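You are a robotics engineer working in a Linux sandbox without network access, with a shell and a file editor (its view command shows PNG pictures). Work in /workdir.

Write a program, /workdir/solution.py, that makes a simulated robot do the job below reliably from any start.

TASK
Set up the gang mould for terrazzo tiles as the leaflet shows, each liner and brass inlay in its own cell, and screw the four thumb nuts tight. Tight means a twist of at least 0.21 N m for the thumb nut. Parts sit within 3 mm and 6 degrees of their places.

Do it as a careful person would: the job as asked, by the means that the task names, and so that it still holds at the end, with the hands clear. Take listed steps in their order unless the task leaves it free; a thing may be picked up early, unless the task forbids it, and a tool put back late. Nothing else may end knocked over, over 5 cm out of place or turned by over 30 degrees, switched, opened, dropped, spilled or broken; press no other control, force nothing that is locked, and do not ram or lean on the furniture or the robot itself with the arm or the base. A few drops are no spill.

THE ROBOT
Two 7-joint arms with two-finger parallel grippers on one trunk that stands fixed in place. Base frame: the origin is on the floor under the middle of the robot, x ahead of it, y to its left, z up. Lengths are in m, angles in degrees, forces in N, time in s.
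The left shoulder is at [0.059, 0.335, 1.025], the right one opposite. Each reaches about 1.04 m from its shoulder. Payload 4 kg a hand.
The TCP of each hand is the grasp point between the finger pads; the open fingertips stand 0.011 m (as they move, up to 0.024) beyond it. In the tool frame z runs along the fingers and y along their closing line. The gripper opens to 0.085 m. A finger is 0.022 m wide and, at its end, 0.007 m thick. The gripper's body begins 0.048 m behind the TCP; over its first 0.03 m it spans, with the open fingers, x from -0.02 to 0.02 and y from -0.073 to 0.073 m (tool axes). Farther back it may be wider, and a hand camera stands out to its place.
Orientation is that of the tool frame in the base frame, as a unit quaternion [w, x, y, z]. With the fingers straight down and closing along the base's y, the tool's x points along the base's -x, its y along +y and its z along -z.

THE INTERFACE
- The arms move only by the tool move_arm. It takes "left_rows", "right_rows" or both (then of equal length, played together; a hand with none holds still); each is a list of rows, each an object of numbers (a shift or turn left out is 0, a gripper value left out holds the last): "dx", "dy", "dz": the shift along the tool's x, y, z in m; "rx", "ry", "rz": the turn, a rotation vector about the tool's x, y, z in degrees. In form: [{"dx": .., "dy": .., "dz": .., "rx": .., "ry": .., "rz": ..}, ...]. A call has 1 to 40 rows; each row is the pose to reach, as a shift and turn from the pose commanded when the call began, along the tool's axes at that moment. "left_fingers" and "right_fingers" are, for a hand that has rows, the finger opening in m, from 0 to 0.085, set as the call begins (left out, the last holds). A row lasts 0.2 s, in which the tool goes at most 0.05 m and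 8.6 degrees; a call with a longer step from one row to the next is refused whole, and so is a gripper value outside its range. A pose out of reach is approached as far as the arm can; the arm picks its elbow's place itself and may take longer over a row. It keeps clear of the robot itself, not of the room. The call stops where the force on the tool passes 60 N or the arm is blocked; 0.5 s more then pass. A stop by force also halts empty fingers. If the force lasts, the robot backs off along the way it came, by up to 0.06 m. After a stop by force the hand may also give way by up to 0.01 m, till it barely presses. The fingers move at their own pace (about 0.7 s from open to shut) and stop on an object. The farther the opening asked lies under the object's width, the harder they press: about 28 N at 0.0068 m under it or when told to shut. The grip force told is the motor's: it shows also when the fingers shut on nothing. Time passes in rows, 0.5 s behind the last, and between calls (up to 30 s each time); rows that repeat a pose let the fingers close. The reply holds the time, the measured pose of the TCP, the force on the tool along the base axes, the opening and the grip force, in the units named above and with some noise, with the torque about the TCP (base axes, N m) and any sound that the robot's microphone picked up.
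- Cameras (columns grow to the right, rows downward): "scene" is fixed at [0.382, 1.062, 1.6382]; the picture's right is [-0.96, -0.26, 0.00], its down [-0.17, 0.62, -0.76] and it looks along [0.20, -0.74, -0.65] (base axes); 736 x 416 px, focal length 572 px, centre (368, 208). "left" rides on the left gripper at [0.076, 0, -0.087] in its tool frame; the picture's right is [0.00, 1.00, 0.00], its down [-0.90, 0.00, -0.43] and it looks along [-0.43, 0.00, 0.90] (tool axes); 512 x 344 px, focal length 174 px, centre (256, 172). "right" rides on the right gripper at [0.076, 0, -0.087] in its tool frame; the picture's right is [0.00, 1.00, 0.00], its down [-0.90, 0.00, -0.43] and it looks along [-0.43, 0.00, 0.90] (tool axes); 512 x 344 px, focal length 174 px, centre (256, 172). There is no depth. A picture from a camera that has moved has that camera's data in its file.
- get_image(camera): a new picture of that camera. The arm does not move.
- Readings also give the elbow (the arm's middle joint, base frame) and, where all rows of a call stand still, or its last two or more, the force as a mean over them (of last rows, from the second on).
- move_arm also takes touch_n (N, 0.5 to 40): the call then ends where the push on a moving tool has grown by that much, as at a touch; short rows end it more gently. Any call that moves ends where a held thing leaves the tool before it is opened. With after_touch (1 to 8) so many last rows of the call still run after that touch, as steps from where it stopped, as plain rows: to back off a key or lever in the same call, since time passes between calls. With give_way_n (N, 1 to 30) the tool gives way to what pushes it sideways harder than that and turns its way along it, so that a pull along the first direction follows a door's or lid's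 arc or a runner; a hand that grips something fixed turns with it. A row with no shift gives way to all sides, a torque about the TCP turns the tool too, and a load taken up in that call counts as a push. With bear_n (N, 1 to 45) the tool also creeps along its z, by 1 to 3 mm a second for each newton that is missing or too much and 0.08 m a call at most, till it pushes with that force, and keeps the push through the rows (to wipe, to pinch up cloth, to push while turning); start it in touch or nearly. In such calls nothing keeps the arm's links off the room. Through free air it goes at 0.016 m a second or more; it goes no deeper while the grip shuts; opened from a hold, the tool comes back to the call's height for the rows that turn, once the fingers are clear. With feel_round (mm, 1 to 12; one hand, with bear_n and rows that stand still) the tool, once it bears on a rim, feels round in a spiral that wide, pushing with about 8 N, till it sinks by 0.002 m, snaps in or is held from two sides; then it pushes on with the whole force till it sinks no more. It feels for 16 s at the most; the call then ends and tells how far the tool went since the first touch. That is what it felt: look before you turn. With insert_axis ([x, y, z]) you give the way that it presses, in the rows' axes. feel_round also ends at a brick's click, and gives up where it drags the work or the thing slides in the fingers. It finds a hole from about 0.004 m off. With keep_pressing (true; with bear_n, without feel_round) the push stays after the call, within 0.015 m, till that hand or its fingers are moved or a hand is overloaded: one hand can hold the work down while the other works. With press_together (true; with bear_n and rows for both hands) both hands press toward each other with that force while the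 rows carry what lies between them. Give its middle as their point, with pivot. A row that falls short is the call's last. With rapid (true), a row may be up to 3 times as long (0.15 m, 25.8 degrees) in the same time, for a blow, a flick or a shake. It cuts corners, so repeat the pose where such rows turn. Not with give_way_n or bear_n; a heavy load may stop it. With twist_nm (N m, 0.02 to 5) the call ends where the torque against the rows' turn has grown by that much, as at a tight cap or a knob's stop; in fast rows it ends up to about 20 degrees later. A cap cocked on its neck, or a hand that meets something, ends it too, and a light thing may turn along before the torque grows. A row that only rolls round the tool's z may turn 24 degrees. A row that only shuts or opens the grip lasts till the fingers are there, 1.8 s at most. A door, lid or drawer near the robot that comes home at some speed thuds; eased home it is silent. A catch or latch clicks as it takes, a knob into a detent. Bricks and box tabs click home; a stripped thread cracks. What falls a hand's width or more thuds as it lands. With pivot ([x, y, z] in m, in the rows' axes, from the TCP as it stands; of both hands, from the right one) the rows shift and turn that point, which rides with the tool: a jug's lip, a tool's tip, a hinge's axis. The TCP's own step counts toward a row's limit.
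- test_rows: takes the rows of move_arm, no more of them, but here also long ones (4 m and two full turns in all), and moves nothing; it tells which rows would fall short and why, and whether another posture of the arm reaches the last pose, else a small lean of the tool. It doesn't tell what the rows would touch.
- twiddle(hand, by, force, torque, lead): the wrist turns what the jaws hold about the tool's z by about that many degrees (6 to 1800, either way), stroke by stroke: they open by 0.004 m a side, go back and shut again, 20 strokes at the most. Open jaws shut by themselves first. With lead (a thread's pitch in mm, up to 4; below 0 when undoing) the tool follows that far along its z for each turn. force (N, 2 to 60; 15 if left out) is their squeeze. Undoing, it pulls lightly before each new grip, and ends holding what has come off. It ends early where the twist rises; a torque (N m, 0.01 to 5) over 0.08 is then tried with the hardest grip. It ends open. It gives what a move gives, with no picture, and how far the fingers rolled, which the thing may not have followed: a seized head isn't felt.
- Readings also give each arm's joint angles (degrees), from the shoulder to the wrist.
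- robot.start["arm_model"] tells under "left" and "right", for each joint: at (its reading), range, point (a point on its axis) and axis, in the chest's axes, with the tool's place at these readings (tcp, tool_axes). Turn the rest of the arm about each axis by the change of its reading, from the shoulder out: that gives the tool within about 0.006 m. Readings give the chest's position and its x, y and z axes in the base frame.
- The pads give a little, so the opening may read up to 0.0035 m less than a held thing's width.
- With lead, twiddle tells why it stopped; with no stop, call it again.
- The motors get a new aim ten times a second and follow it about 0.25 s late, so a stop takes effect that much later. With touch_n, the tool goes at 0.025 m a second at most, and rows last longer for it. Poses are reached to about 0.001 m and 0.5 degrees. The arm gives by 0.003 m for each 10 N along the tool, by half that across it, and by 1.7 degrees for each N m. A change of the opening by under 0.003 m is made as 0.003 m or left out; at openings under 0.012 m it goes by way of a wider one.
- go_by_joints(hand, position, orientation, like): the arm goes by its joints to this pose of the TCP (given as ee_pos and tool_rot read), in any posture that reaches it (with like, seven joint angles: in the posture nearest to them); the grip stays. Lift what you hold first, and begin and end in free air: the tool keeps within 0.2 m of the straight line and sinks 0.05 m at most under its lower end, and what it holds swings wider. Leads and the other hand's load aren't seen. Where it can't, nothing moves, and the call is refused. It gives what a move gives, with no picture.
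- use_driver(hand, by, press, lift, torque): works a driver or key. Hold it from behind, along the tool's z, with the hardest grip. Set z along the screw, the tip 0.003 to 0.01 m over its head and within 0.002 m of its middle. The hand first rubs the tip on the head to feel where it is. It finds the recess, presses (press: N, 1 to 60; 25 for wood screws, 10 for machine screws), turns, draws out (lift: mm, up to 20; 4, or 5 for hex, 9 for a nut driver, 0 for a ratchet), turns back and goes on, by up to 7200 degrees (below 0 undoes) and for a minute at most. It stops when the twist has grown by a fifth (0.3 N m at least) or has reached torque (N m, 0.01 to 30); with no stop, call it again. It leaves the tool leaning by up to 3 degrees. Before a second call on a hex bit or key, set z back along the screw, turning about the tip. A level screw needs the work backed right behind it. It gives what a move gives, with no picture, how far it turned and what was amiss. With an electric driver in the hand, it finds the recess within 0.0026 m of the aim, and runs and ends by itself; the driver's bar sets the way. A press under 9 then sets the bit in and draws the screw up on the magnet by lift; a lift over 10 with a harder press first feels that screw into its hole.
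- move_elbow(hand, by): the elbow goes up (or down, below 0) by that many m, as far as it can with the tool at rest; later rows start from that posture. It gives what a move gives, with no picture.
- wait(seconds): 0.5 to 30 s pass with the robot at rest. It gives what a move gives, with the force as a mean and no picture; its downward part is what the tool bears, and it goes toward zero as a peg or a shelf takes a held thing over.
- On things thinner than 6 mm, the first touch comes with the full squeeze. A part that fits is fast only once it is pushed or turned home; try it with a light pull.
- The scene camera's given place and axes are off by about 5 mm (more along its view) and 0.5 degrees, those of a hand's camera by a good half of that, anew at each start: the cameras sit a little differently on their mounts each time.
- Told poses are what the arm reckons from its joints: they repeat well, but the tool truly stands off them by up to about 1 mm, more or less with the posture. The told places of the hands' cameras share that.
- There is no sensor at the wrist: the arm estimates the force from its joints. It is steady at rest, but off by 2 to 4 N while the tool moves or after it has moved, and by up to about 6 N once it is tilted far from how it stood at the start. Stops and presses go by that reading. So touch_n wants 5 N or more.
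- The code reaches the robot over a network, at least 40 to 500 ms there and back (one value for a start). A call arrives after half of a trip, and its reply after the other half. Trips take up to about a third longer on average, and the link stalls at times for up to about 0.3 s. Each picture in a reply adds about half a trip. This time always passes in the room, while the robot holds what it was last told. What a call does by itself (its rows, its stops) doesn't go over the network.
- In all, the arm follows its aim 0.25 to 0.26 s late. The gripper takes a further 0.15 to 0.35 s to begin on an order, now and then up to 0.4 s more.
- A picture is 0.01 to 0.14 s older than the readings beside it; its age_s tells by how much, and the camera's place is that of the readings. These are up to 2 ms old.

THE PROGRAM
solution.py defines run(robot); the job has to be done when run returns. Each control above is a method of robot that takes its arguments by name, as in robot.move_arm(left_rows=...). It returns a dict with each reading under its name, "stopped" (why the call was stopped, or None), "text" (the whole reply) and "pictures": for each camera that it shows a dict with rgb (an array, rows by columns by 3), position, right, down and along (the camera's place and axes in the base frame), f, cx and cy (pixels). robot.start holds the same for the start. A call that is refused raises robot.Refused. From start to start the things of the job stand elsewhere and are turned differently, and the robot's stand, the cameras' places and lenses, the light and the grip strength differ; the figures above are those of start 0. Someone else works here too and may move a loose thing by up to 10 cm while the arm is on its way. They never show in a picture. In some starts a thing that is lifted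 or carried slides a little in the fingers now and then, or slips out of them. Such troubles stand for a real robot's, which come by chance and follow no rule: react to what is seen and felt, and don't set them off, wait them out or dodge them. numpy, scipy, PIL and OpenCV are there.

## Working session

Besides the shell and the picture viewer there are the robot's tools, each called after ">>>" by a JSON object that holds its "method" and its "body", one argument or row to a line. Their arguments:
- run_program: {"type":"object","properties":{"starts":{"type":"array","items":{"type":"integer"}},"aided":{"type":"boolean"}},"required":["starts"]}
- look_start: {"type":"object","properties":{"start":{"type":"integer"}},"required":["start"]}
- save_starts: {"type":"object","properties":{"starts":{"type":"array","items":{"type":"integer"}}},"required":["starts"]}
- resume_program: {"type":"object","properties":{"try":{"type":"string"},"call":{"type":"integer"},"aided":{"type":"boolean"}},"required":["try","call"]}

Start 0 reads:
time_s: 0.0
left_ee_pos: [0.5165, 0.1687, 0.9932]
left_tool_rot: [0.0, -0.001, 1.0, 0.0]
left_force: [0.0, 0.0, 0.0]
left_ft_torque: [0.0, 0.0, 0.0]
left_gripper_width: 0.0853
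left_gripper_force: 0.1
left_joint angles: [-5.9, 32.4, -42.4, 81.1, 21.9, 74.9, 142.1]
left_elbow: [0.2798, 0.3601, 1.3821]
right_ee_pos: [0.4726, -0.2679, 1.0203]
right_tool_rot: [0.0, 0.001, 1.0, 0.001]
right_force: [0.0, 0.0, 0.0]
right_ft_torque: [0.0, 0.0, 0.0]
right_gripper_width: 0.0853
right_gripper_force: 0.0
right_joint angles: [-37.6, 38.6, -81.1, 90.3, 38.2, 84.2, 134.3]
right_elbow: [0.2568, -0.496, 1.3579]
chest position: [0.0002, -0.0, 1.0249]
chest axes: [[1.0, -0.0002, 0.0], [0.0002, 1.0, 0.0], [0.0, 0.0, 1.0]]
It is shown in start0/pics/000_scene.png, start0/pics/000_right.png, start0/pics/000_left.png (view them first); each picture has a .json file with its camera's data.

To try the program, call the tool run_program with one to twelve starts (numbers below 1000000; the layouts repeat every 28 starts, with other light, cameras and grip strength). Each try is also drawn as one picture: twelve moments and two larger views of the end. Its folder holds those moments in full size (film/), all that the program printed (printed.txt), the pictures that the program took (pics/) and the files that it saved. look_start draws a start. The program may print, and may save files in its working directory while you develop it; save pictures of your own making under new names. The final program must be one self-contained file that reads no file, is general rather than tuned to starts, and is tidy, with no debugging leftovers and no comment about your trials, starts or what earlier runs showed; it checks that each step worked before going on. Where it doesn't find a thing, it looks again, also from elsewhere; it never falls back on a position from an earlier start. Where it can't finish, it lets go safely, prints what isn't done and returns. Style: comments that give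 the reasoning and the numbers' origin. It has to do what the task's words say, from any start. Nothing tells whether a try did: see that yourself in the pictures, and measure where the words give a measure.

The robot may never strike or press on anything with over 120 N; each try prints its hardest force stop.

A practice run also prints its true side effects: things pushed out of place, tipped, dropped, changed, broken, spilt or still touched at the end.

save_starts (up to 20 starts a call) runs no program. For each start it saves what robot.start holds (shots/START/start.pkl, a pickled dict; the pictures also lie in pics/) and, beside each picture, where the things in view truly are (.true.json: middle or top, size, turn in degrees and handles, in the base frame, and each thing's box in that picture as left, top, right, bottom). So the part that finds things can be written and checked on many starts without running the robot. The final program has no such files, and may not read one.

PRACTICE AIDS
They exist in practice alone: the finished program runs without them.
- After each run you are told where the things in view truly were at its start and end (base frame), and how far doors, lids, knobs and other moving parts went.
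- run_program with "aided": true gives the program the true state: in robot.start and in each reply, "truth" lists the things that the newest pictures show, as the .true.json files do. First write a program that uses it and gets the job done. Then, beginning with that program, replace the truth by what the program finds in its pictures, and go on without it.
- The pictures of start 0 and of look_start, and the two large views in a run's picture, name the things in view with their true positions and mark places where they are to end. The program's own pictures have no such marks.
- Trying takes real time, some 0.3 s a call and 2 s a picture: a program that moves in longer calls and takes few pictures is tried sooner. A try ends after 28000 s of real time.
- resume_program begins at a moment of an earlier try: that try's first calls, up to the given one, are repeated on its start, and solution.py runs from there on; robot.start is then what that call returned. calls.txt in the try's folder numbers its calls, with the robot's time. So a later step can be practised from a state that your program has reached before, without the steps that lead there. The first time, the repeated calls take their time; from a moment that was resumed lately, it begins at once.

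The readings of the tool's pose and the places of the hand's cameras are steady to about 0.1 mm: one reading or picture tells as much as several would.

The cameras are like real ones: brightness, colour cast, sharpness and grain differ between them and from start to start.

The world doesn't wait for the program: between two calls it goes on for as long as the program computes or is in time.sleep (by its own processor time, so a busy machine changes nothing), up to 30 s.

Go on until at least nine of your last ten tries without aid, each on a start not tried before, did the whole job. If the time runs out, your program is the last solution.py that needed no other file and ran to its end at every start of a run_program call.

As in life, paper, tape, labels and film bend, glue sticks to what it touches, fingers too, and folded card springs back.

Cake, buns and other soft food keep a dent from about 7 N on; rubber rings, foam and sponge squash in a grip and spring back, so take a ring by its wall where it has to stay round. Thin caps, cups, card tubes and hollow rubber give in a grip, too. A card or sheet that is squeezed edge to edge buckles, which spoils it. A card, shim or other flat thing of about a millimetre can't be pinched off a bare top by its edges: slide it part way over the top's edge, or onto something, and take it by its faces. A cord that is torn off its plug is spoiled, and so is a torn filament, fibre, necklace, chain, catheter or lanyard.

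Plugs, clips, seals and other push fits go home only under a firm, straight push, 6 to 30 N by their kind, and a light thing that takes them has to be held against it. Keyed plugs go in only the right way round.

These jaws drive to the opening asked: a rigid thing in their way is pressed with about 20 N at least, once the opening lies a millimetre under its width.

```bash
cd /workdir; ls -laR . | head -50; cat start0/pics/*.json; nproc; free -g; python3 -V
```

```text
.:
total 16
drwxr-xr-x  4 agent agent 4096 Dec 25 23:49 .
drwxr-xr-x 22 root  root  4096 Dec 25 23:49 ..
drwxr-xr-x  2 agent agent 4096 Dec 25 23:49 pics
drwxr-xr-x  3 agent agent 4096 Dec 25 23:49 start0

./pics:
total 8
drwxr-xr-x 2 agent agent 4096 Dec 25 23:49 .
drwxr-xr-x 4 agent agent 4096 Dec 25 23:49 ..

./start0:
total 12
drwxr-xr-x 3 agent agent 4096 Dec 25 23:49 .
drwxr-xr-x 4 agent agent 4096 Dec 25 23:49 ..
drwxr-xr-x 2 agent agent 4096 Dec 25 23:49 pics

./start0/pics:
total 1064
drwxr-xr-x 2 agent agent   4096 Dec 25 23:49 .
drwxr-xr-x 3 agent agent   4096 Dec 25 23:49 ..
-rw-r--r-- 1 agent agent    192 Jan  1  1970 000_left.json
-rw-r--r-- 1 agent agent 269043 Jan  1  1970 000_left.png
-rw-r--r-- 1 agent agent    195 Jan  1  1970 000_right.json
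-rw-r--r-- 1 agent agent 267105 Jan  1  1970 000_right.png
-rw-r--r-- 1 agent agent    197 Jan  1  1970 000_scene.json
-rw-r--r-- 1 agent agent 526854 Jan  1  1970 000_scene.png
{"position": [0.4399, 0.1679, 1.0802], "right": [-0.0033, 1.0, 0.0006], "down": [0.903, 0.0026, 0.4296], "along": [0.4296, 0.002, -0.903], "f": 173.6, "cx": 256.0, "cy": 172.0, "age_s": 0.024}{"position": [0.3963, -0.2682, 1.1071], "right": [-0.0003, 1.0, 0.0019], "down": [0.903, -0.0005, 0.4298], "along": [0.4298, 0.0018, -0.903], "f": 173.6, "cx": 256.0, "cy": 172.0, "age_s": 0.043}{"position": [0.382, 1.062, 1.6382], "right": [-0.9644, -0.2645, 0.0], "down": [-0.1708, 0.6229, -0.7634], "along": [0.2019, -0.7363, -0.6459], "f": 571.5, "cx": 368.0, "cy": 208.0, "age_s": 0.103}2
               total        used        free      shared  buff/cache   available
Mem:               3           0           3           0           0           3
Swap:              0           0           0
Python 3.13.15
```

View /workdir/start0/pics/000_scene.png

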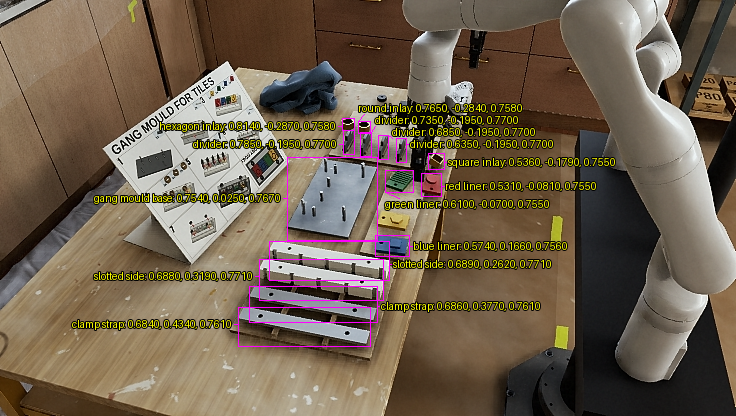

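View /workdir/start0/pics/000_right.png

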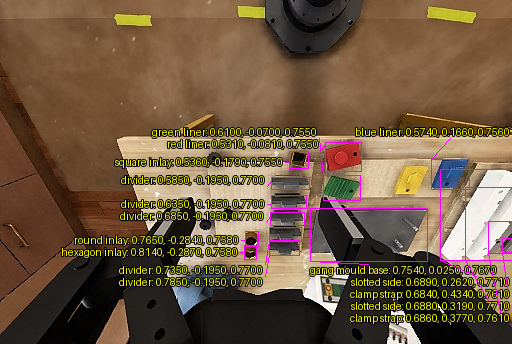

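View /workdir/start0/pics/000_left.png

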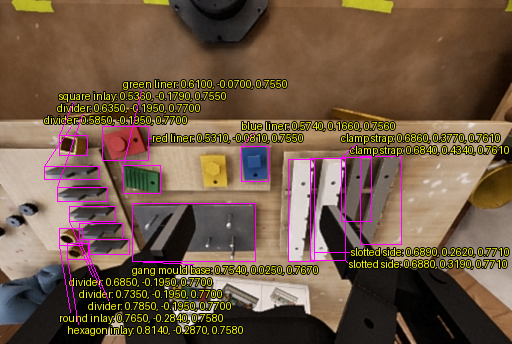

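>>> {"method": "save_starts", "body": {
  "starts": [0,1,2,3,4,5,6,7,8,9,10,11,12,13]
}}

```text
shots/0: start.pkl, pics/000_scene.true.json, pics/000_right.true.json, pics/000_left.true.json
shots/1: start.pkl, pics/000_scene.true.json, pics/000_right.true.json, pics/000_left.true.json
shots/2: start.pkl, pics/000_scene.true.json, pics/000_right.true.json, pics/000_left.true.json
shots/3: start.pkl, pics/000_scene.true.json, pics/000_right.true.json, pics/000_left.true.json
shots/4: start.pkl, pics/000_scene.true.json, pics/000_right.true.json, pics/000_left.true.json
shots/5: start.pkl, pics/000_scene.true.json, pics/000_right.true.json, pics/000_left.true.json
shots/6: start.pkl, pics/000_scene.true.json, pics/000_right.true.json, pics/000_left.true.json
shots/7: start.pkl, pics/000_scene.true.json, pics/000_right.true.json, pics/000_left.true.json
shots/8: start.pkl, pics/000_scene.true.json, pics/000_right.true.json, pics/000_left.true.json
shots/9: start.pkl, pics/000_scene.true.json, pics/000_right.true.json, pics/000_left.true.json
shots/10: start.pkl, pics/000_scene.true.json, pics/000_right.true.json, pics/000_left.true.json
shots/11: start.pkl, pics/000_scene.true.json, pics/000_right.true.json, pics/000_left.true.json
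shots/12: start.pkl, pics/000_scene.true.json, pics/000_right.true.json, pics/000_left.true.json
shots/13: start.pkl, pics/000_scene.true.json, pics/000_right.true.json, pics/000_left.true.json
```

>>> {"method": "look_start", "body": {
  "start": 1
}}

```text
time_s: 0.0
left_ee_pos: [0.5237, 0.1455, 1.0]
left_tool_rot: [0.0, 0.0, 1.0, 0.0]
left_force: [0.0, 0.0, 0.0]
left_ft_torque: [0.0, 0.0, 0.0]
left_gripper_width: 0.0851
left_gripper_force: 0.0
left_joint angles: [4.6, 30.9, -28.6, 77.4, 14.7, 75.3, 146.5]
left_elbow: [0.2731, 0.319, 1.3871]
right_ee_pos: [0.4792, -0.257, 1.0546]
right_tool_rot: [0.0, 0.001, 1.0, 0.0]
right_force: [0.0, 0.0, 0.0]
right_ft_torque: [0.0, 0.0, 0.0]
right_gripper_width: 0.0851
right_gripper_force: 0.1
right_joint angles: [-34.0, 34.2, -76.0, 84.1, 33.1, 87.1, 138.9]
right_elbow: [0.2458, -0.468, 1.376]
chest position: [-0.0001, 0.0, 1.0247]
chest axes: [[1.0, -0.0002, 0.0], [0.0002, 1.0, 0.0], [0.0, 0.0, 1.0]]
pictures: runs/002_start1/pics/000_scene.png, runs/002_start1/pics/000_right.png, runs/002_start1/pics/000_left.png
```

```bash
cd /workdir; ls -R shots/0; cat shots/0/pics/000_scene.true.json; echo; cat shots/0/pics/000_right.true.json; python3 -c "
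import pickle
d=pickle.load(open('shots/0/start.pkl','rb'))
for k,v in d.items():
    if k=='pictures':
        for c,p in v.items(): print(c,{a:(b.shape if hasattr(b,'shape') and a=='rgb' else b) for a,b in p.items()})
    else: print(k,v)
"
```

```text
shots/0:
pics
start.pkl

shots/0/pics:
000_left.json
000_left.png
000_left.true.json
000_right.json
000_right.png
000_right.true.json
000_scene.json
000_scene.png
000_scene.true.json
{"time_s": 0.0, "things": [{"name": "gang mould base", "centre": [0.754, 0.025, 0.767], "size": [0.28, 0.15, 0.055], "yaw": -89.0, "tilt": 0, "foot_top_z": [0.74, 0.795], "box": [287, 157, 377, 240]}, {"name": "slotted side", "centre": [0.689, 0.262, 0.771], "size": [0.256, 0.03, 0.028], "yaw": 2.0, "tilt": 0, "foot_top_z": [0.757, 0.785], "box": [269, 241, 389, 280]}, {"name": "clamp strap", "centre": [0.684, 0.434, 0.761], "size": [0.256, 0.03, 0.008], "yaw": 2.0, "tilt": 0, "foot_top_z": [0.757, 0.765], "box": [238, 307, 370, 346]}, {"name": "slotted side", "centre": [0.688, 0.319, 0.771], "size": [0.256, 0.03, 0.028], "yaw": 2.0, "tilt": 0, "foot_top_z": [0.757, 0.785], "box": [259, 259, 383, 300]}, {"name": "clamp strap", "centre": [0.686, 0.377, 0.761], "size": [0.256, 0.03, 0.008], "yaw": 2.0, "tilt": 0, "foot_top_z": [0.757, 0.765], "box": [249, 286, 377, 322]}, {"name": "divider", "centre": [0.585, -0.195, 0.77], "size": [0.079, 0.008, 0.041], "yaw": -90.0, "tilt": 0, "foot_top_z": [0.749, 0.79]}, {"name": "divider", "centre": [0.635, -0.195, 0.77], "size": [0.079, 0.008, 0.041], "yaw": -90.0, "tilt": 0, "foot_top_z": [0.749, 0.79], "box": [396, 138, 406, 162]}, {"name": "divider", "centre": [0.685, -0.195, 0.77], "size": [0.079, 0.008, 0.041], "yaw": -90.0, "tilt": 0, "foot_top_z": [0.749, 0.79], "box": [378, 135, 388, 159]}, {"name":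 "divider", "centre": [0.735, -0.195, 0.77], "size": [0.079, 0.008, 0.041], "yaw": -90.0, "tilt": 0, "foot_top_z": [0.749, 0.79], "box": [360, 132, 371, 156]}, {"name": "divider", "centre": [0.785, -0.195, 0.77], "size": [0.079, 0.008, 0.041], "yaw": -90.0, "tilt": 0, "foot_top_z": [0.749, 0.79], "box": [343, 130, 354, 154]}, {"name": "round inlay", "centre": [0.765, -0.284, 0.758], "size": [0.033, 0.033, 0.019], "yaw": -90.0, "tilt": 0, "foot_top_z": [0.749, 0.768], "box": [358, 121, 370, 133]}, {"name": "red liner", "centre": [0.531, -0.081, 0.755], "size": [0.048, 0.068, 0.015], "yaw": 14.0, "tilt": 13, "foot_top_z": [0.74, 0.769], "box": [421, 173, 441, 196]}, {"name": "square inlay", "centre": [0.536, -0.179, 0.755], "size": [0.03, 0.03, 0.019], "yaw": -13.0, "tilt": 22, "foot_top_z": [0.74, 0.771], "box": [428, 153, 444, 169]}, {"name": "blue liner", "centre": [0.574, 0.166, 0.756], "size": [0.048, 0.068, 0.015], "yaw": -86.0, "tilt": 0, "foot_top_z": [0.749, 0.764], "box": [375, 235, 409, 256]}, {"name": "green liner", "centre": [0.61, -0.07, 0.755], "size": [0.048, 0.068, 0.012], "yaw": -14.0, "tilt": 0, "foot_top_z": [0.749, 0.761], "box": [385, 170, 413, 192]}, {"name": "hexagon inlay", "centre": [0.814, -0.287, 0.758], "size": [0.032, 0.037, 0.019], "yaw": -91.0, "tilt": 0, "foot_top_z": [0.749, 0.768], "box": [342, 118, 354, 130]}]}
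{"time_s": 0.0, "things": [{"name": "gang mould base", "centre": [0.754, 0.025, 0.767], "size": [0.28, 0.15, 0.055], "yaw": -89.0, "tilt": 0, "foot_top_z": [0.74, 0.795], "box": [310, 208, 427, 261]}, {"name": "slotted side", "centre": [0.689, 0.262, 0.771], "size": [0.256, 0.03, 0.028], "yaw": 2.0, "tilt": 0, "foot_top_z": [0.757, 0.785], "box": [440, 169, 512, 260]}, {"name": "clamp strap", "centre": [0.684, 0.434, 0.761], "size": [0.256, 0.03, 0.008], "yaw": 2.0, "tilt": 0, "foot_top_z": [0.757, 0.765], "box": [502, 238, 512, 252]}, {"name": "slotted side", "centre": [0.688, 0.319, 0.771], "size": [0.256, 0.03, 0.028], "yaw": 2.0, "tilt": 0, "foot_top_z": [0.757, 0.785], "box": [465, 187, 512, 260]}, {"name": "clamp strap", "centre": [0.686, 0.377, 0.761], "size": [0.256, 0.03, 0.008], "yaw": 2.0, "tilt": 0, "foot_top_z": [0.757, 0.765], "box": [488, 221, 512, 253]}, {"name": "divider", "centre": [0.585, -0.195, 0.77], "size": [0.079, 0.008, 0.041], "yaw": -90.0, "tilt": 0, "foot_top_z": [0.749, 0.79], "box": [271, 177, 309, 189]}, {"name": "divider", "centre": [0.635, -0.195, 0.77], "size": [0.079, 0.008, 0.041], "yaw": -90.0, "tilt": 0, "foot_top_z": [0.749, 0.79], "box": [271, 195, 306, 208]}, {"name": "divider", "centre": [0.685, -0.195, 0.77], "size": [0.079, 0.008, 0.041], "yaw": -90.0, "tilt": 0, "foot_top_z": [0.749, 0.79], "box": [270, 212, 304, 225]}, {"name": "divider", "centre": [0.735, -0.195, 0.77], "size": [0.079, 0.008, 0.041], "yaw": -90.0, "tilt": 0, "foot_top_z": [0.749, 0.79], "box": [269, 227, 301, 241]}, {"name": "divider", "centre": [0.785, -0.195, 0.77], "size": [0.079, 0.008, 0.041], "yaw": -90.0, "tilt": 0, "foot_top_z": [0.749, 0.79], "box": [269, 240, 299, 255]}, {"name": "round inlay", "centre": [0.765, -0.284, 0.758], "size": [0.033, 0.033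, 0.019], "yaw": -90.0, "tilt": 0, "foot_top_z": [0.749, 0.768], "box": [245, 231, 258, 246]}, {"name": "red liner", "centre": [0.531, -0.081, 0.755], "size": [0.048, 0.068, 0.015], "yaw": 14.0, "tilt": 13, "foot_top_z": [0.74, 0.769], "box": [325, 142, 361, 171]}, {"name": "square inlay", "centre": [0.536, -0.179, 0.755], "size": [0.03, 0.03, 0.019], "yaw": -13.0, "tilt": 22, "foot_top_z": [0.74, 0.771], "box": [289, 151, 308, 168]}, {"name": "blue liner", "centre": [0.574, 0.166, 0.756], "size": [0.048, 0.068, 0.015], "yaw": -86.0, "tilt": 0, "foot_top_z": [0.749, 0.764], "box": [431, 159, 469, 189]}, {"name": "green liner", "centre": [0.61, -0.07, 0.755], "size": [0.048, 0.068, 0.012], "yaw": -14.0, "tilt": 0, "foot_top_z": [0.749, 0.761], "box": [323, 175, 360, 200]}, {"name": "hexagon inlay", "centre": [0.814, -0.287, 0.758], "size": [0.032, 0.037, 0.019], "yaw": -91.0, "tilt": 0, "foot_top_z": [0.749, 0.768], "box": [244, 245, 256, 259]}]}stopped None
text time_s: 0.0
left_ee_pos: [0.5165, 0.1687, 0.9932]
left_tool_rot: [0.0, -0.001, 1.0, 0.0]
left_force: [0.0, 0.0, 0.0]
left_ft_torque: [0.0, 0.0, 0.0]
left_gripper_width: 0.0853
left_gripper_force: 0.1
left_joint angles: [-5.9, 32.4, -42.4, 81.1, 21.9, 74.9, 142.1]
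left_elbow: [0.2798, 0.3601, 1.3821]
right_ee_pos: [0.4726, -0.2679, 1.0203]
right_tool_rot: [0.0, 0.001, 1.0, 0.001]
right_force: [0.0, 0.0, 0.0]
right_ft_torque: [0.0, 0.0, 0.0]
right_gripper_width: 0.0853
right_gripper_force: 0.0
right_joint angles: [-37.6, 38.6, -81.1, 90.3, 38.2, 84.2, 134.3]
right_elbow: [0.2568, -0.496, 1.3579]
chest position: [0.0002, -0.0, 1.0249]
chest axes: [[1.0, -0.0002, 0.0], [0.0002, 1.0, 0.0], [0.0, 0.0, 1.0]]
time_s 0.0
left_ee_pos [0.5165, 0.1687, 0.9932]
left_tool_rot [0.0, -0.001, 1.0, 0.0]
left_force [0.0, 0.0, 0.0]
left_ft_torque [0.0, 0.0, 0.0]
left_gripper_width 0.0853
left_gripper_force 0.1
left_joint angles [-5.9, 32.4, -42.4, 81.1, 21.9, 74.9, 142.1]
left_elbow [0.2798, 0.3601, 1.3821]
right_ee_pos [0.4726, -0.2679, 1.0203]
right_tool_rot [0.0, 0.001, 1.0, 0.001]
right_force [0.0, 0.0, 0.0]
right_ft_torque [0.0, 0.0, 0.0]
right_gripper_width 0.0853
right_gripper_force 0.0
right_joint angles [-37.6, 38.6, -81.1, 90.3, 38.2, 84.2, 134.3]
right_elbow [0.2568, -0.496, 1.3579]
chest position [0.0002, -0.0, 1.0249]
chest axes [[1.0, -0.0002, 0.0], [0.0002, 1.0, 0.0], [0.0, 0.0, 1.0]]
scene {'position': array([0.382 , 1.062 , 1.6382]), 'right': array([-0.9644, -0.2645,  0.    ]), 'down': array([-0.1708,  0.6229, -0.7634]), 'along': array([ 0.2019, -0.7363, -0.6459]), 'f': 571.5, 'cx': 368.0, 'cy': 208.0, 'age_s': 0.103, 'rgb': (416, 736, 3)}
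right {'position': array([ 0.3963, -0.2682,  1.1071]), 'right': array([-3.0e-04,  1.0e+00,  1.9e-03]), 'down': array([ 9.030e-01, -5.000e-04,  4.298e-01]), 'along': array([ 0.4298,  0.0018, -0.903 ]), 'f': 173.6, 'cx': 256.0, 'cy': 172.0, 'age_s': 0.043, 'rgb': (344, 512, 3)}
left {'position': array([0.4399, 0.1679, 1.0802]), 'right': array([-3.3e-03,  1.0e+00,  6.0e-04]), 'down': array([0.903 , 0.0026, 0.4296]), 'along': array([ 0.4296,  0.002 , -0.903 ]), 'f': 173.6, 'cx': 256.0, 'cy': 172.0, 'age_s': 0.024, 'rgb': (344, 512, 3)}
arm_model {'left': {'at': [-5.87, 32.4, -42.36, 81.09, 21.95, 74.92, 142.15], 'range': [[-175.0, 175.0], [-126.0, 126.0], [-175.0, 175.0], [2.0, 145.0], [-175.0, 175.0], [-117.0, 117.0], [-175.0, 175.0]], 'point': [[0.06, 0.33, -0.1284], [0.0595, 0.3353, 0.0], [0.1709, 0.3532, 0.1776], [0.2799, 0.3597, 0.3576], [0.436, 0.2315, 0.3056], [0.5168, 0.1688, 0.278], [0.5167, 0.1687, 0.1106]], 'axis': [[0.0, 0.0, -1.0], [-0.1022, 0.9948, 0.0], [0.533, 0.0548, 0.8443], [0.4903, 0.7933, -0.361], [0.7638, -0.5906, -0.2604], [0.6117, 0.7911, -0.0001], [-0.0003, 0.0, -1.0]], 'slides': [False, False, False, False, False, False, False], 'tcp': [0.5166, 0.1687, -0.0315], 'tool_axes': [[-1.0, -0.0025, 0.0003], [-0.0025, 1.0, 0.0], [-0.0003, 0.0, -1.0]]}, 'right': {'at': [-37.63, 38.6, -81.14, 90.31, 38.23, 84.19, 134.34], 'range': [[-175.0, 175.0], [-126.0, 126.0], [-175.0, 175.0], [2.0, 145.0], [-175.0, 175.0], [-117.0, 117.0], [-175.0, 175.0]], 'point': [[0.06, -0.33, -0.1284], [0.0567, -0.3343, 0.0], [0.1568, -0.4194, 0.1644], [0.2574, -0.4958, 0.3328], [0.3992, -0.3438, 0.3158], [0.4728, -0.2683, 0.3052], [0.4727, -0.268, 0.1377]], 'axis': [[0.0, 0.0, 1.0], [0.6105, 0.792, 0.0], [-0.4941, 0.3809, -0.7815], [-0.5175, 0.5934, 0.6164], [-0.6959, -0.7111, 0.1003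], [-0.7146, 0.6995, 0.0009], [-0.0001, -0.0013, 1.0]], 'slides': [False, False, False, False, False, False, False], 'tcp': [0.4727, -0.2678, -0.0043], 'tool_axes': [[-1.0, 0.0009, -0.0001], [0.0009, 1.0, 0.0013], [0.0001, 0.0013, -1.0]]}}
```

View /workdir/runs/002_start1/pics/000_scene.png

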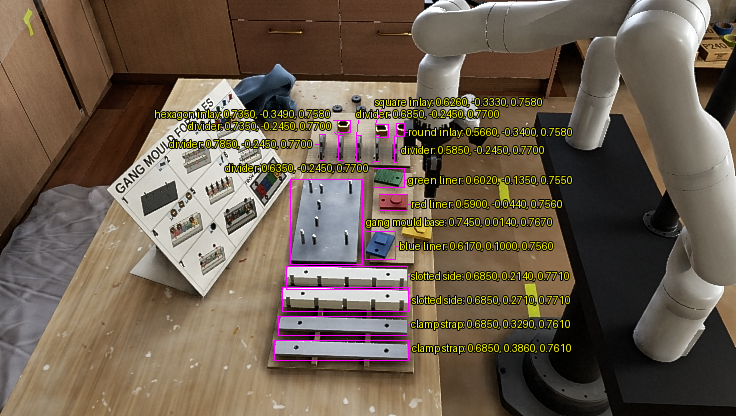

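>>> {"method": "save_starts", "body": {
  "starts": [14,15,16,17,18,19,20,21,22,23,24,25,26,27]
}}

```text
shots/14: start.pkl, pics/000_scene.true.json, pics/000_right.true.json, pics/000_left.true.json
shots/15: start.pkl, pics/000_scene.true.json, pics/000_right.true.json, pics/000_left.true.json
shots/16: start.pkl, pics/000_scene.true.json, pics/000_right.true.json, pics/000_left.true.json
shots/17: start.pkl, pics/000_scene.true.json, pics/000_right.true.json, pics/000_left.true.json
shots/18: start.pkl, pics/000_scene.true.json, pics/000_right.true.json, pics/000_left.true.json
shots/19: start.pkl, pics/000_scene.true.json, pics/000_right.true.json, pics/000_left.true.json
shots/20: start.pkl, pics/000_scene.true.json, pics/000_right.true.json, pics/000_left.true.json
shots/21: start.pkl, pics/000_scene.true.json, pics/000_right.true.json, pics/000_left.true.json
shots/22: start.pkl, pics/000_scene.true.json, pics/000_right.true.json, pics/000_left.true.json
shots/23: start.pkl, pics/000_scene.true.json, pics/000_right.true.json, pics/000_left.true.json
shots/24: start.pkl, pics/000_scene.true.json, pics/000_right.true.json, pics/000_left.true.json
shots/25: start.pkl, pics/000_scene.true.json, pics/000_right.true.json, pics/000_left.true.json
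shots/26: start.pkl, pics/000_scene.true.json, pics/000_right.true.json, pics/000_left.true.json
shots/27: start.pkl, pics/000_scene.true.json, pics/000_right.true.json, pics/000_left.true.json
```

```bash
cd /workdir; mkdir -p v; python3 -c "
import pickle,cv2,numpy as np
d=pickle.load(open('shots/0/start.pkl','rb'))
im=d['pictures']['scene']['rgb'][...,::-1]
cv2.imwrite('v/a.png',cv2.resize(im[40:360,90:490],None,fx=4,fy=4,interpolation=cv2.INTER_CUBIC))
"
```

```text
(no output)
```

View /workdir/v/a.png

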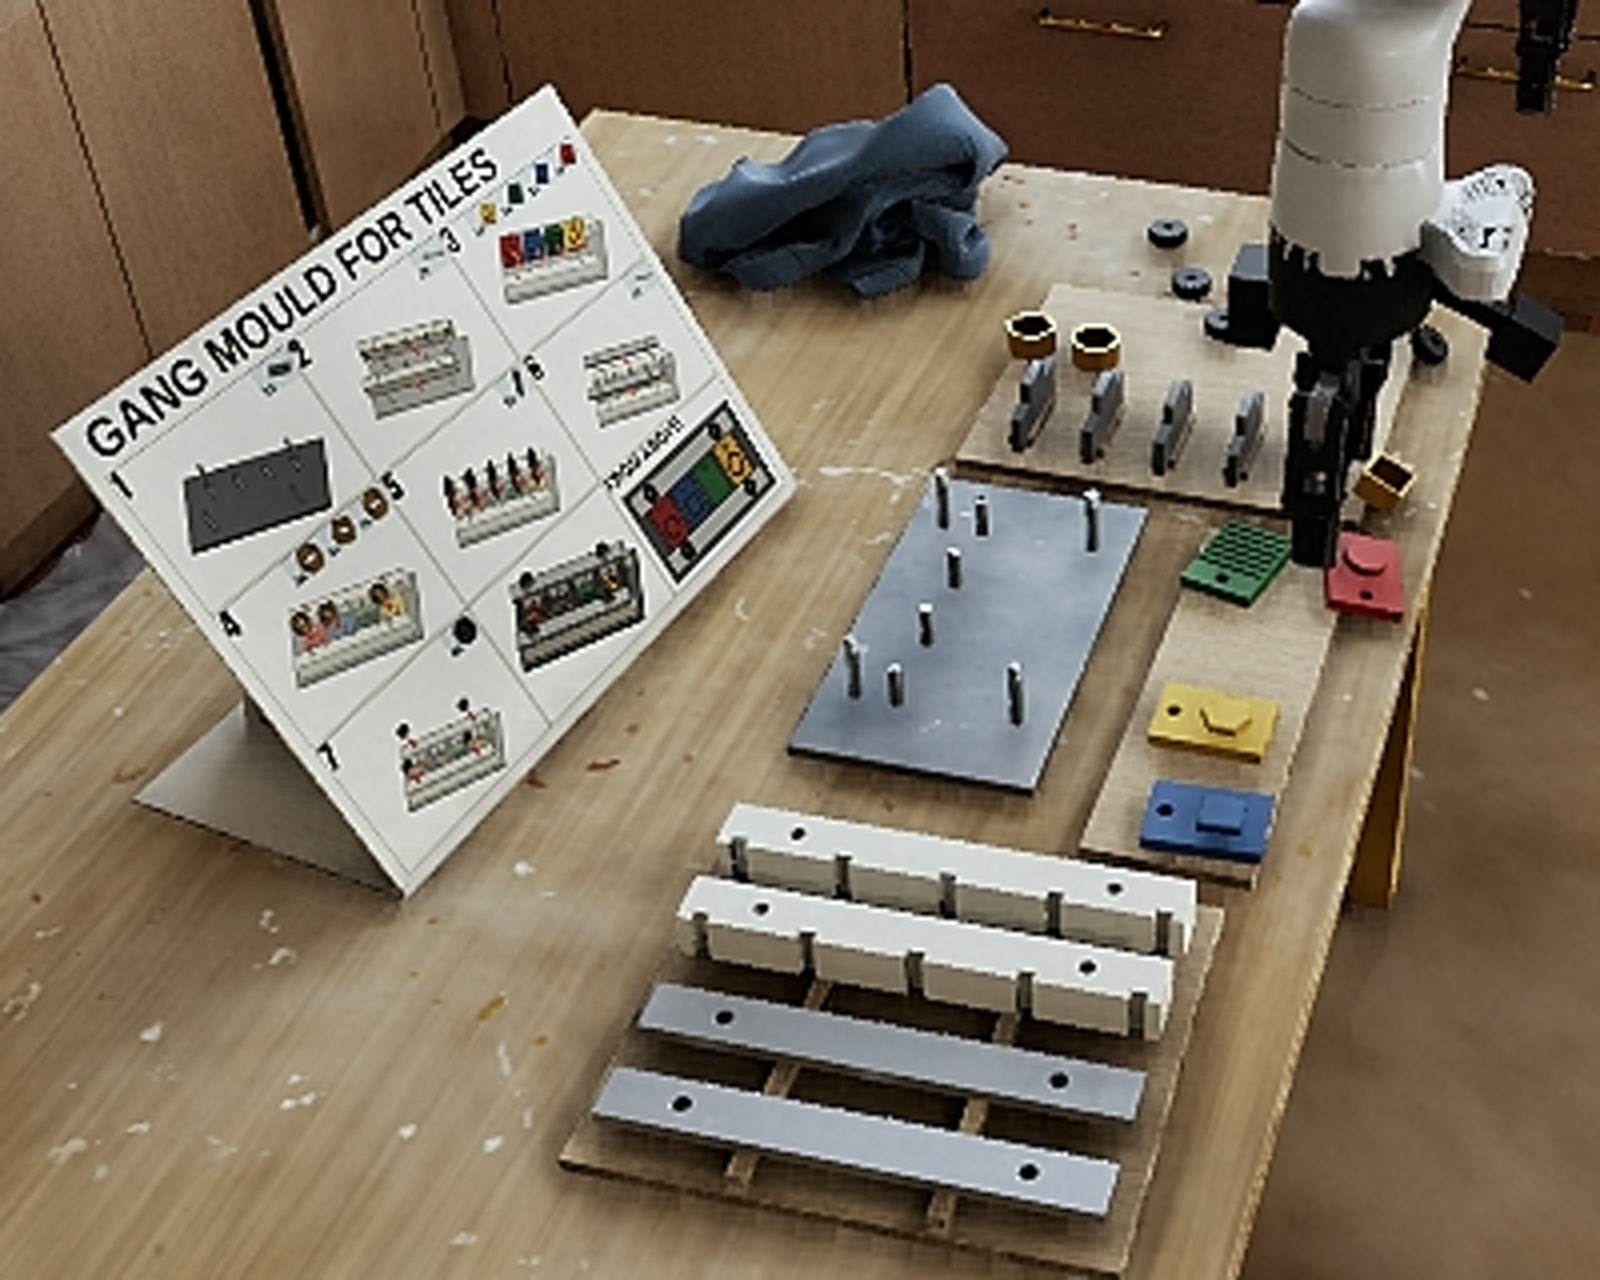

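```bash
cd /workdir; python3 -c "
import pickle,cv2,numpy as np
for g in range(4):
    ims=[]
    for s in range(g*8,min(28,g*8+8)):
        d=pickle.load(open(f'shots/{s}/start.pkl','rb'))
        im=d['pictures']['scene']['rgb'][...,::-1].copy()
        cv2.putText(im,str(s),(10,30),0,1,(0,255,255),2)
        ims.append(im)
    while len(ims)<8: ims.append(ims[0]*0)
    cv2.imwrite(f'v/g{g}.png',np.vstack([np.hstack(ims[i:i+2]) for i in range(0,8,2)]))
"
python3 - <<'E'
import json,glob
for s in range(28):
    T={}
    for f in glob.glob(f'/workdir/shots/{s}/pics/*.true.json'):
        for t in json.load(open(f))['things']:
            T[(t['name'],tuple(t['centre']))]=t
    print(s, '; '.join(f"{k[0]} {k[1][0]:.3f},{k[1][1]:.3f} y{t['yaw']:.0f}"+(f" t{t['tilt']}" if t['tilt'] else '') for k,t in sorted(T.items()) if k[0]!='divider' or True))
    if s>5: break
E
```

```text
0 blue liner 0.574,0.166 y-86; clamp strap 0.684,0.434 y2; clamp strap 0.686,0.377 y2; divider 0.585,-0.195 y-90; divider 0.635,-0.195 y-90; divider 0.685,-0.195 y-90; divider 0.735,-0.195 y-90; divider 0.785,-0.195 y-90; gang mould base 0.754,0.025 y-89; green liner 0.610,-0.070 y-14; hexagon inlay 0.814,-0.287 y-91; red liner 0.531,-0.081 y14 t13; round inlay 0.765,-0.284 y-90; slotted side 0.688,0.319 y2; slotted side 0.689,0.262 y2; square inlay 0.536,-0.179 y-13 t22
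1 blue liner 0.617,0.100 y-19; clamp strap 0.685,0.329 y0; clamp strap 0.685,0.386 y0; divider 0.585,-0.245 y-90; divider 0.635,-0.245 y-90; divider 0.685,-0.245 y-90; divider 0.735,-0.245 y-90; divider 0.785,-0.245 y-90; gang mould base 0.745,0.014 y-89; green liner 0.602,-0.135 y75; hexagon inlay 0.735,-0.349 y159; red liner 0.590,-0.044 y-90; round inlay 0.566,-0.340 y-28; slotted side 0.685,0.214 y0; slotted side 0.685,0.271 y0; square inlay 0.626,-0.333 y-78
2 blue liner 0.572,0.106 y-86; clamp strap 0.714,0.324 y-1; clamp strap 0.715,0.381 y-1; divider 0.585,-0.245 y-90; divider 0.635,-0.245 y-90; divider 0.685,-0.245 y-90; divider 0.735,-0.245 y-90; divider 0.785,-0.245 y-90; gang mould base 0.747,0.001 y-95; green liner 0.587,-0.128 y-86; hexagon inlay 0.685,-0.334 y-90; red liner 0.568,-0.057 y71; round inlay 0.606,-0.329 y-143; slotted side 0.712,0.209 y-1; slotted side 0.713,0.266 y-1; square inlay 0.536,-0.270 y1 t25
3 blue liner 0.550,0.067 y35; clamp strap 0.685,0.279 y0; clamp strap 0.685,0.336 y0; divider 0.585,-0.295 y-90; divider 0.635,-0.295 y-90; divider 0.685,-0.295 y-90; divider 0.735,-0.295 y-90; divider 0.785,-0.295 y-90; gang mould base 0.740,-0.057 y-92; green liner 0.587,-0.174 y-91; hexagon inlay 0.531,-0.385 y108 t18; red liner 0.588,-0.096 y-91; round inlay 0.804,-0.414 y-140; slotted side 0.685,0.164 y0; slotted side 0.685,0.221 y0; square inlay 0.605,-0.384 y-90
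4 blue liner 0.593,0.158 y57; clamp strap 0.672,0.375 y0; clamp strap 0.672,0.432 y0; divider 0.585,-0.195 y-90; divider 0.635,-0.195 y-90; divider 0.685,-0.195 y-90; divider 0.735,-0.195 y-90; divider 0.785,-0.195 y-90; gang mould base 0.751,0.055 y-94; green liner 0.568,-0.076 y-91; hexagon inlay 0.840,-0.325 y100 t17; red liner 0.570,0.002 y-91; round inlay 0.750,-0.292 y-179; slotted side 0.672,0.260 y0; slotted side 0.672,0.317 y0; square inlay 0.567,-0.316 y-128
5 blue liner 0.572,0.200 y127; clamp strap 0.701,0.427 y-3; clamp strap 0.704,0.484 y-3; divider 0.585,-0.145 y-90; divider 0.635,-0.145 y-90; divider 0.685,-0.145 y-90; divider 0.735,-0.145 y-90; divider 0.785,-0.145 y-90; gang mould base 0.746,0.105 y-86; green liner 0.593,-0.034 y-87; hexagon inlay 0.685,-0.234 y-90; red liner 0.589,0.058 y-84; round inlay 0.844,-0.229 y-122; slotted side 0.695,0.312 y-3; slotted side 0.698,0.369 y-3; square inlay 0.532,-0.256 y62 t17
6 blue liner 0.546,0.269 y128; clamp strap 0.685,0.479 y0; clamp strap 0.685,0.536 y0; divider 0.585,-0.095 y-90; divider 0.635,-0.095 y-90; divider 0.685,-0.095 y-90; divider 0.735,-0.095 y-90; divider 0.785,-0.095 y-90; gang mould base 0.749,0.146 y-92; green liner 0.590,0.028 y-90; hexagon inlay 0.882,-0.207 y0; red liner 0.590,0.106 y-90; round inlay 0.765,-0.184 y-90; slotted side 0.685,0.364 y0; slotted side 0.685,0.421 y0; square inlay 0.538,-0.060 y32 t21
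```

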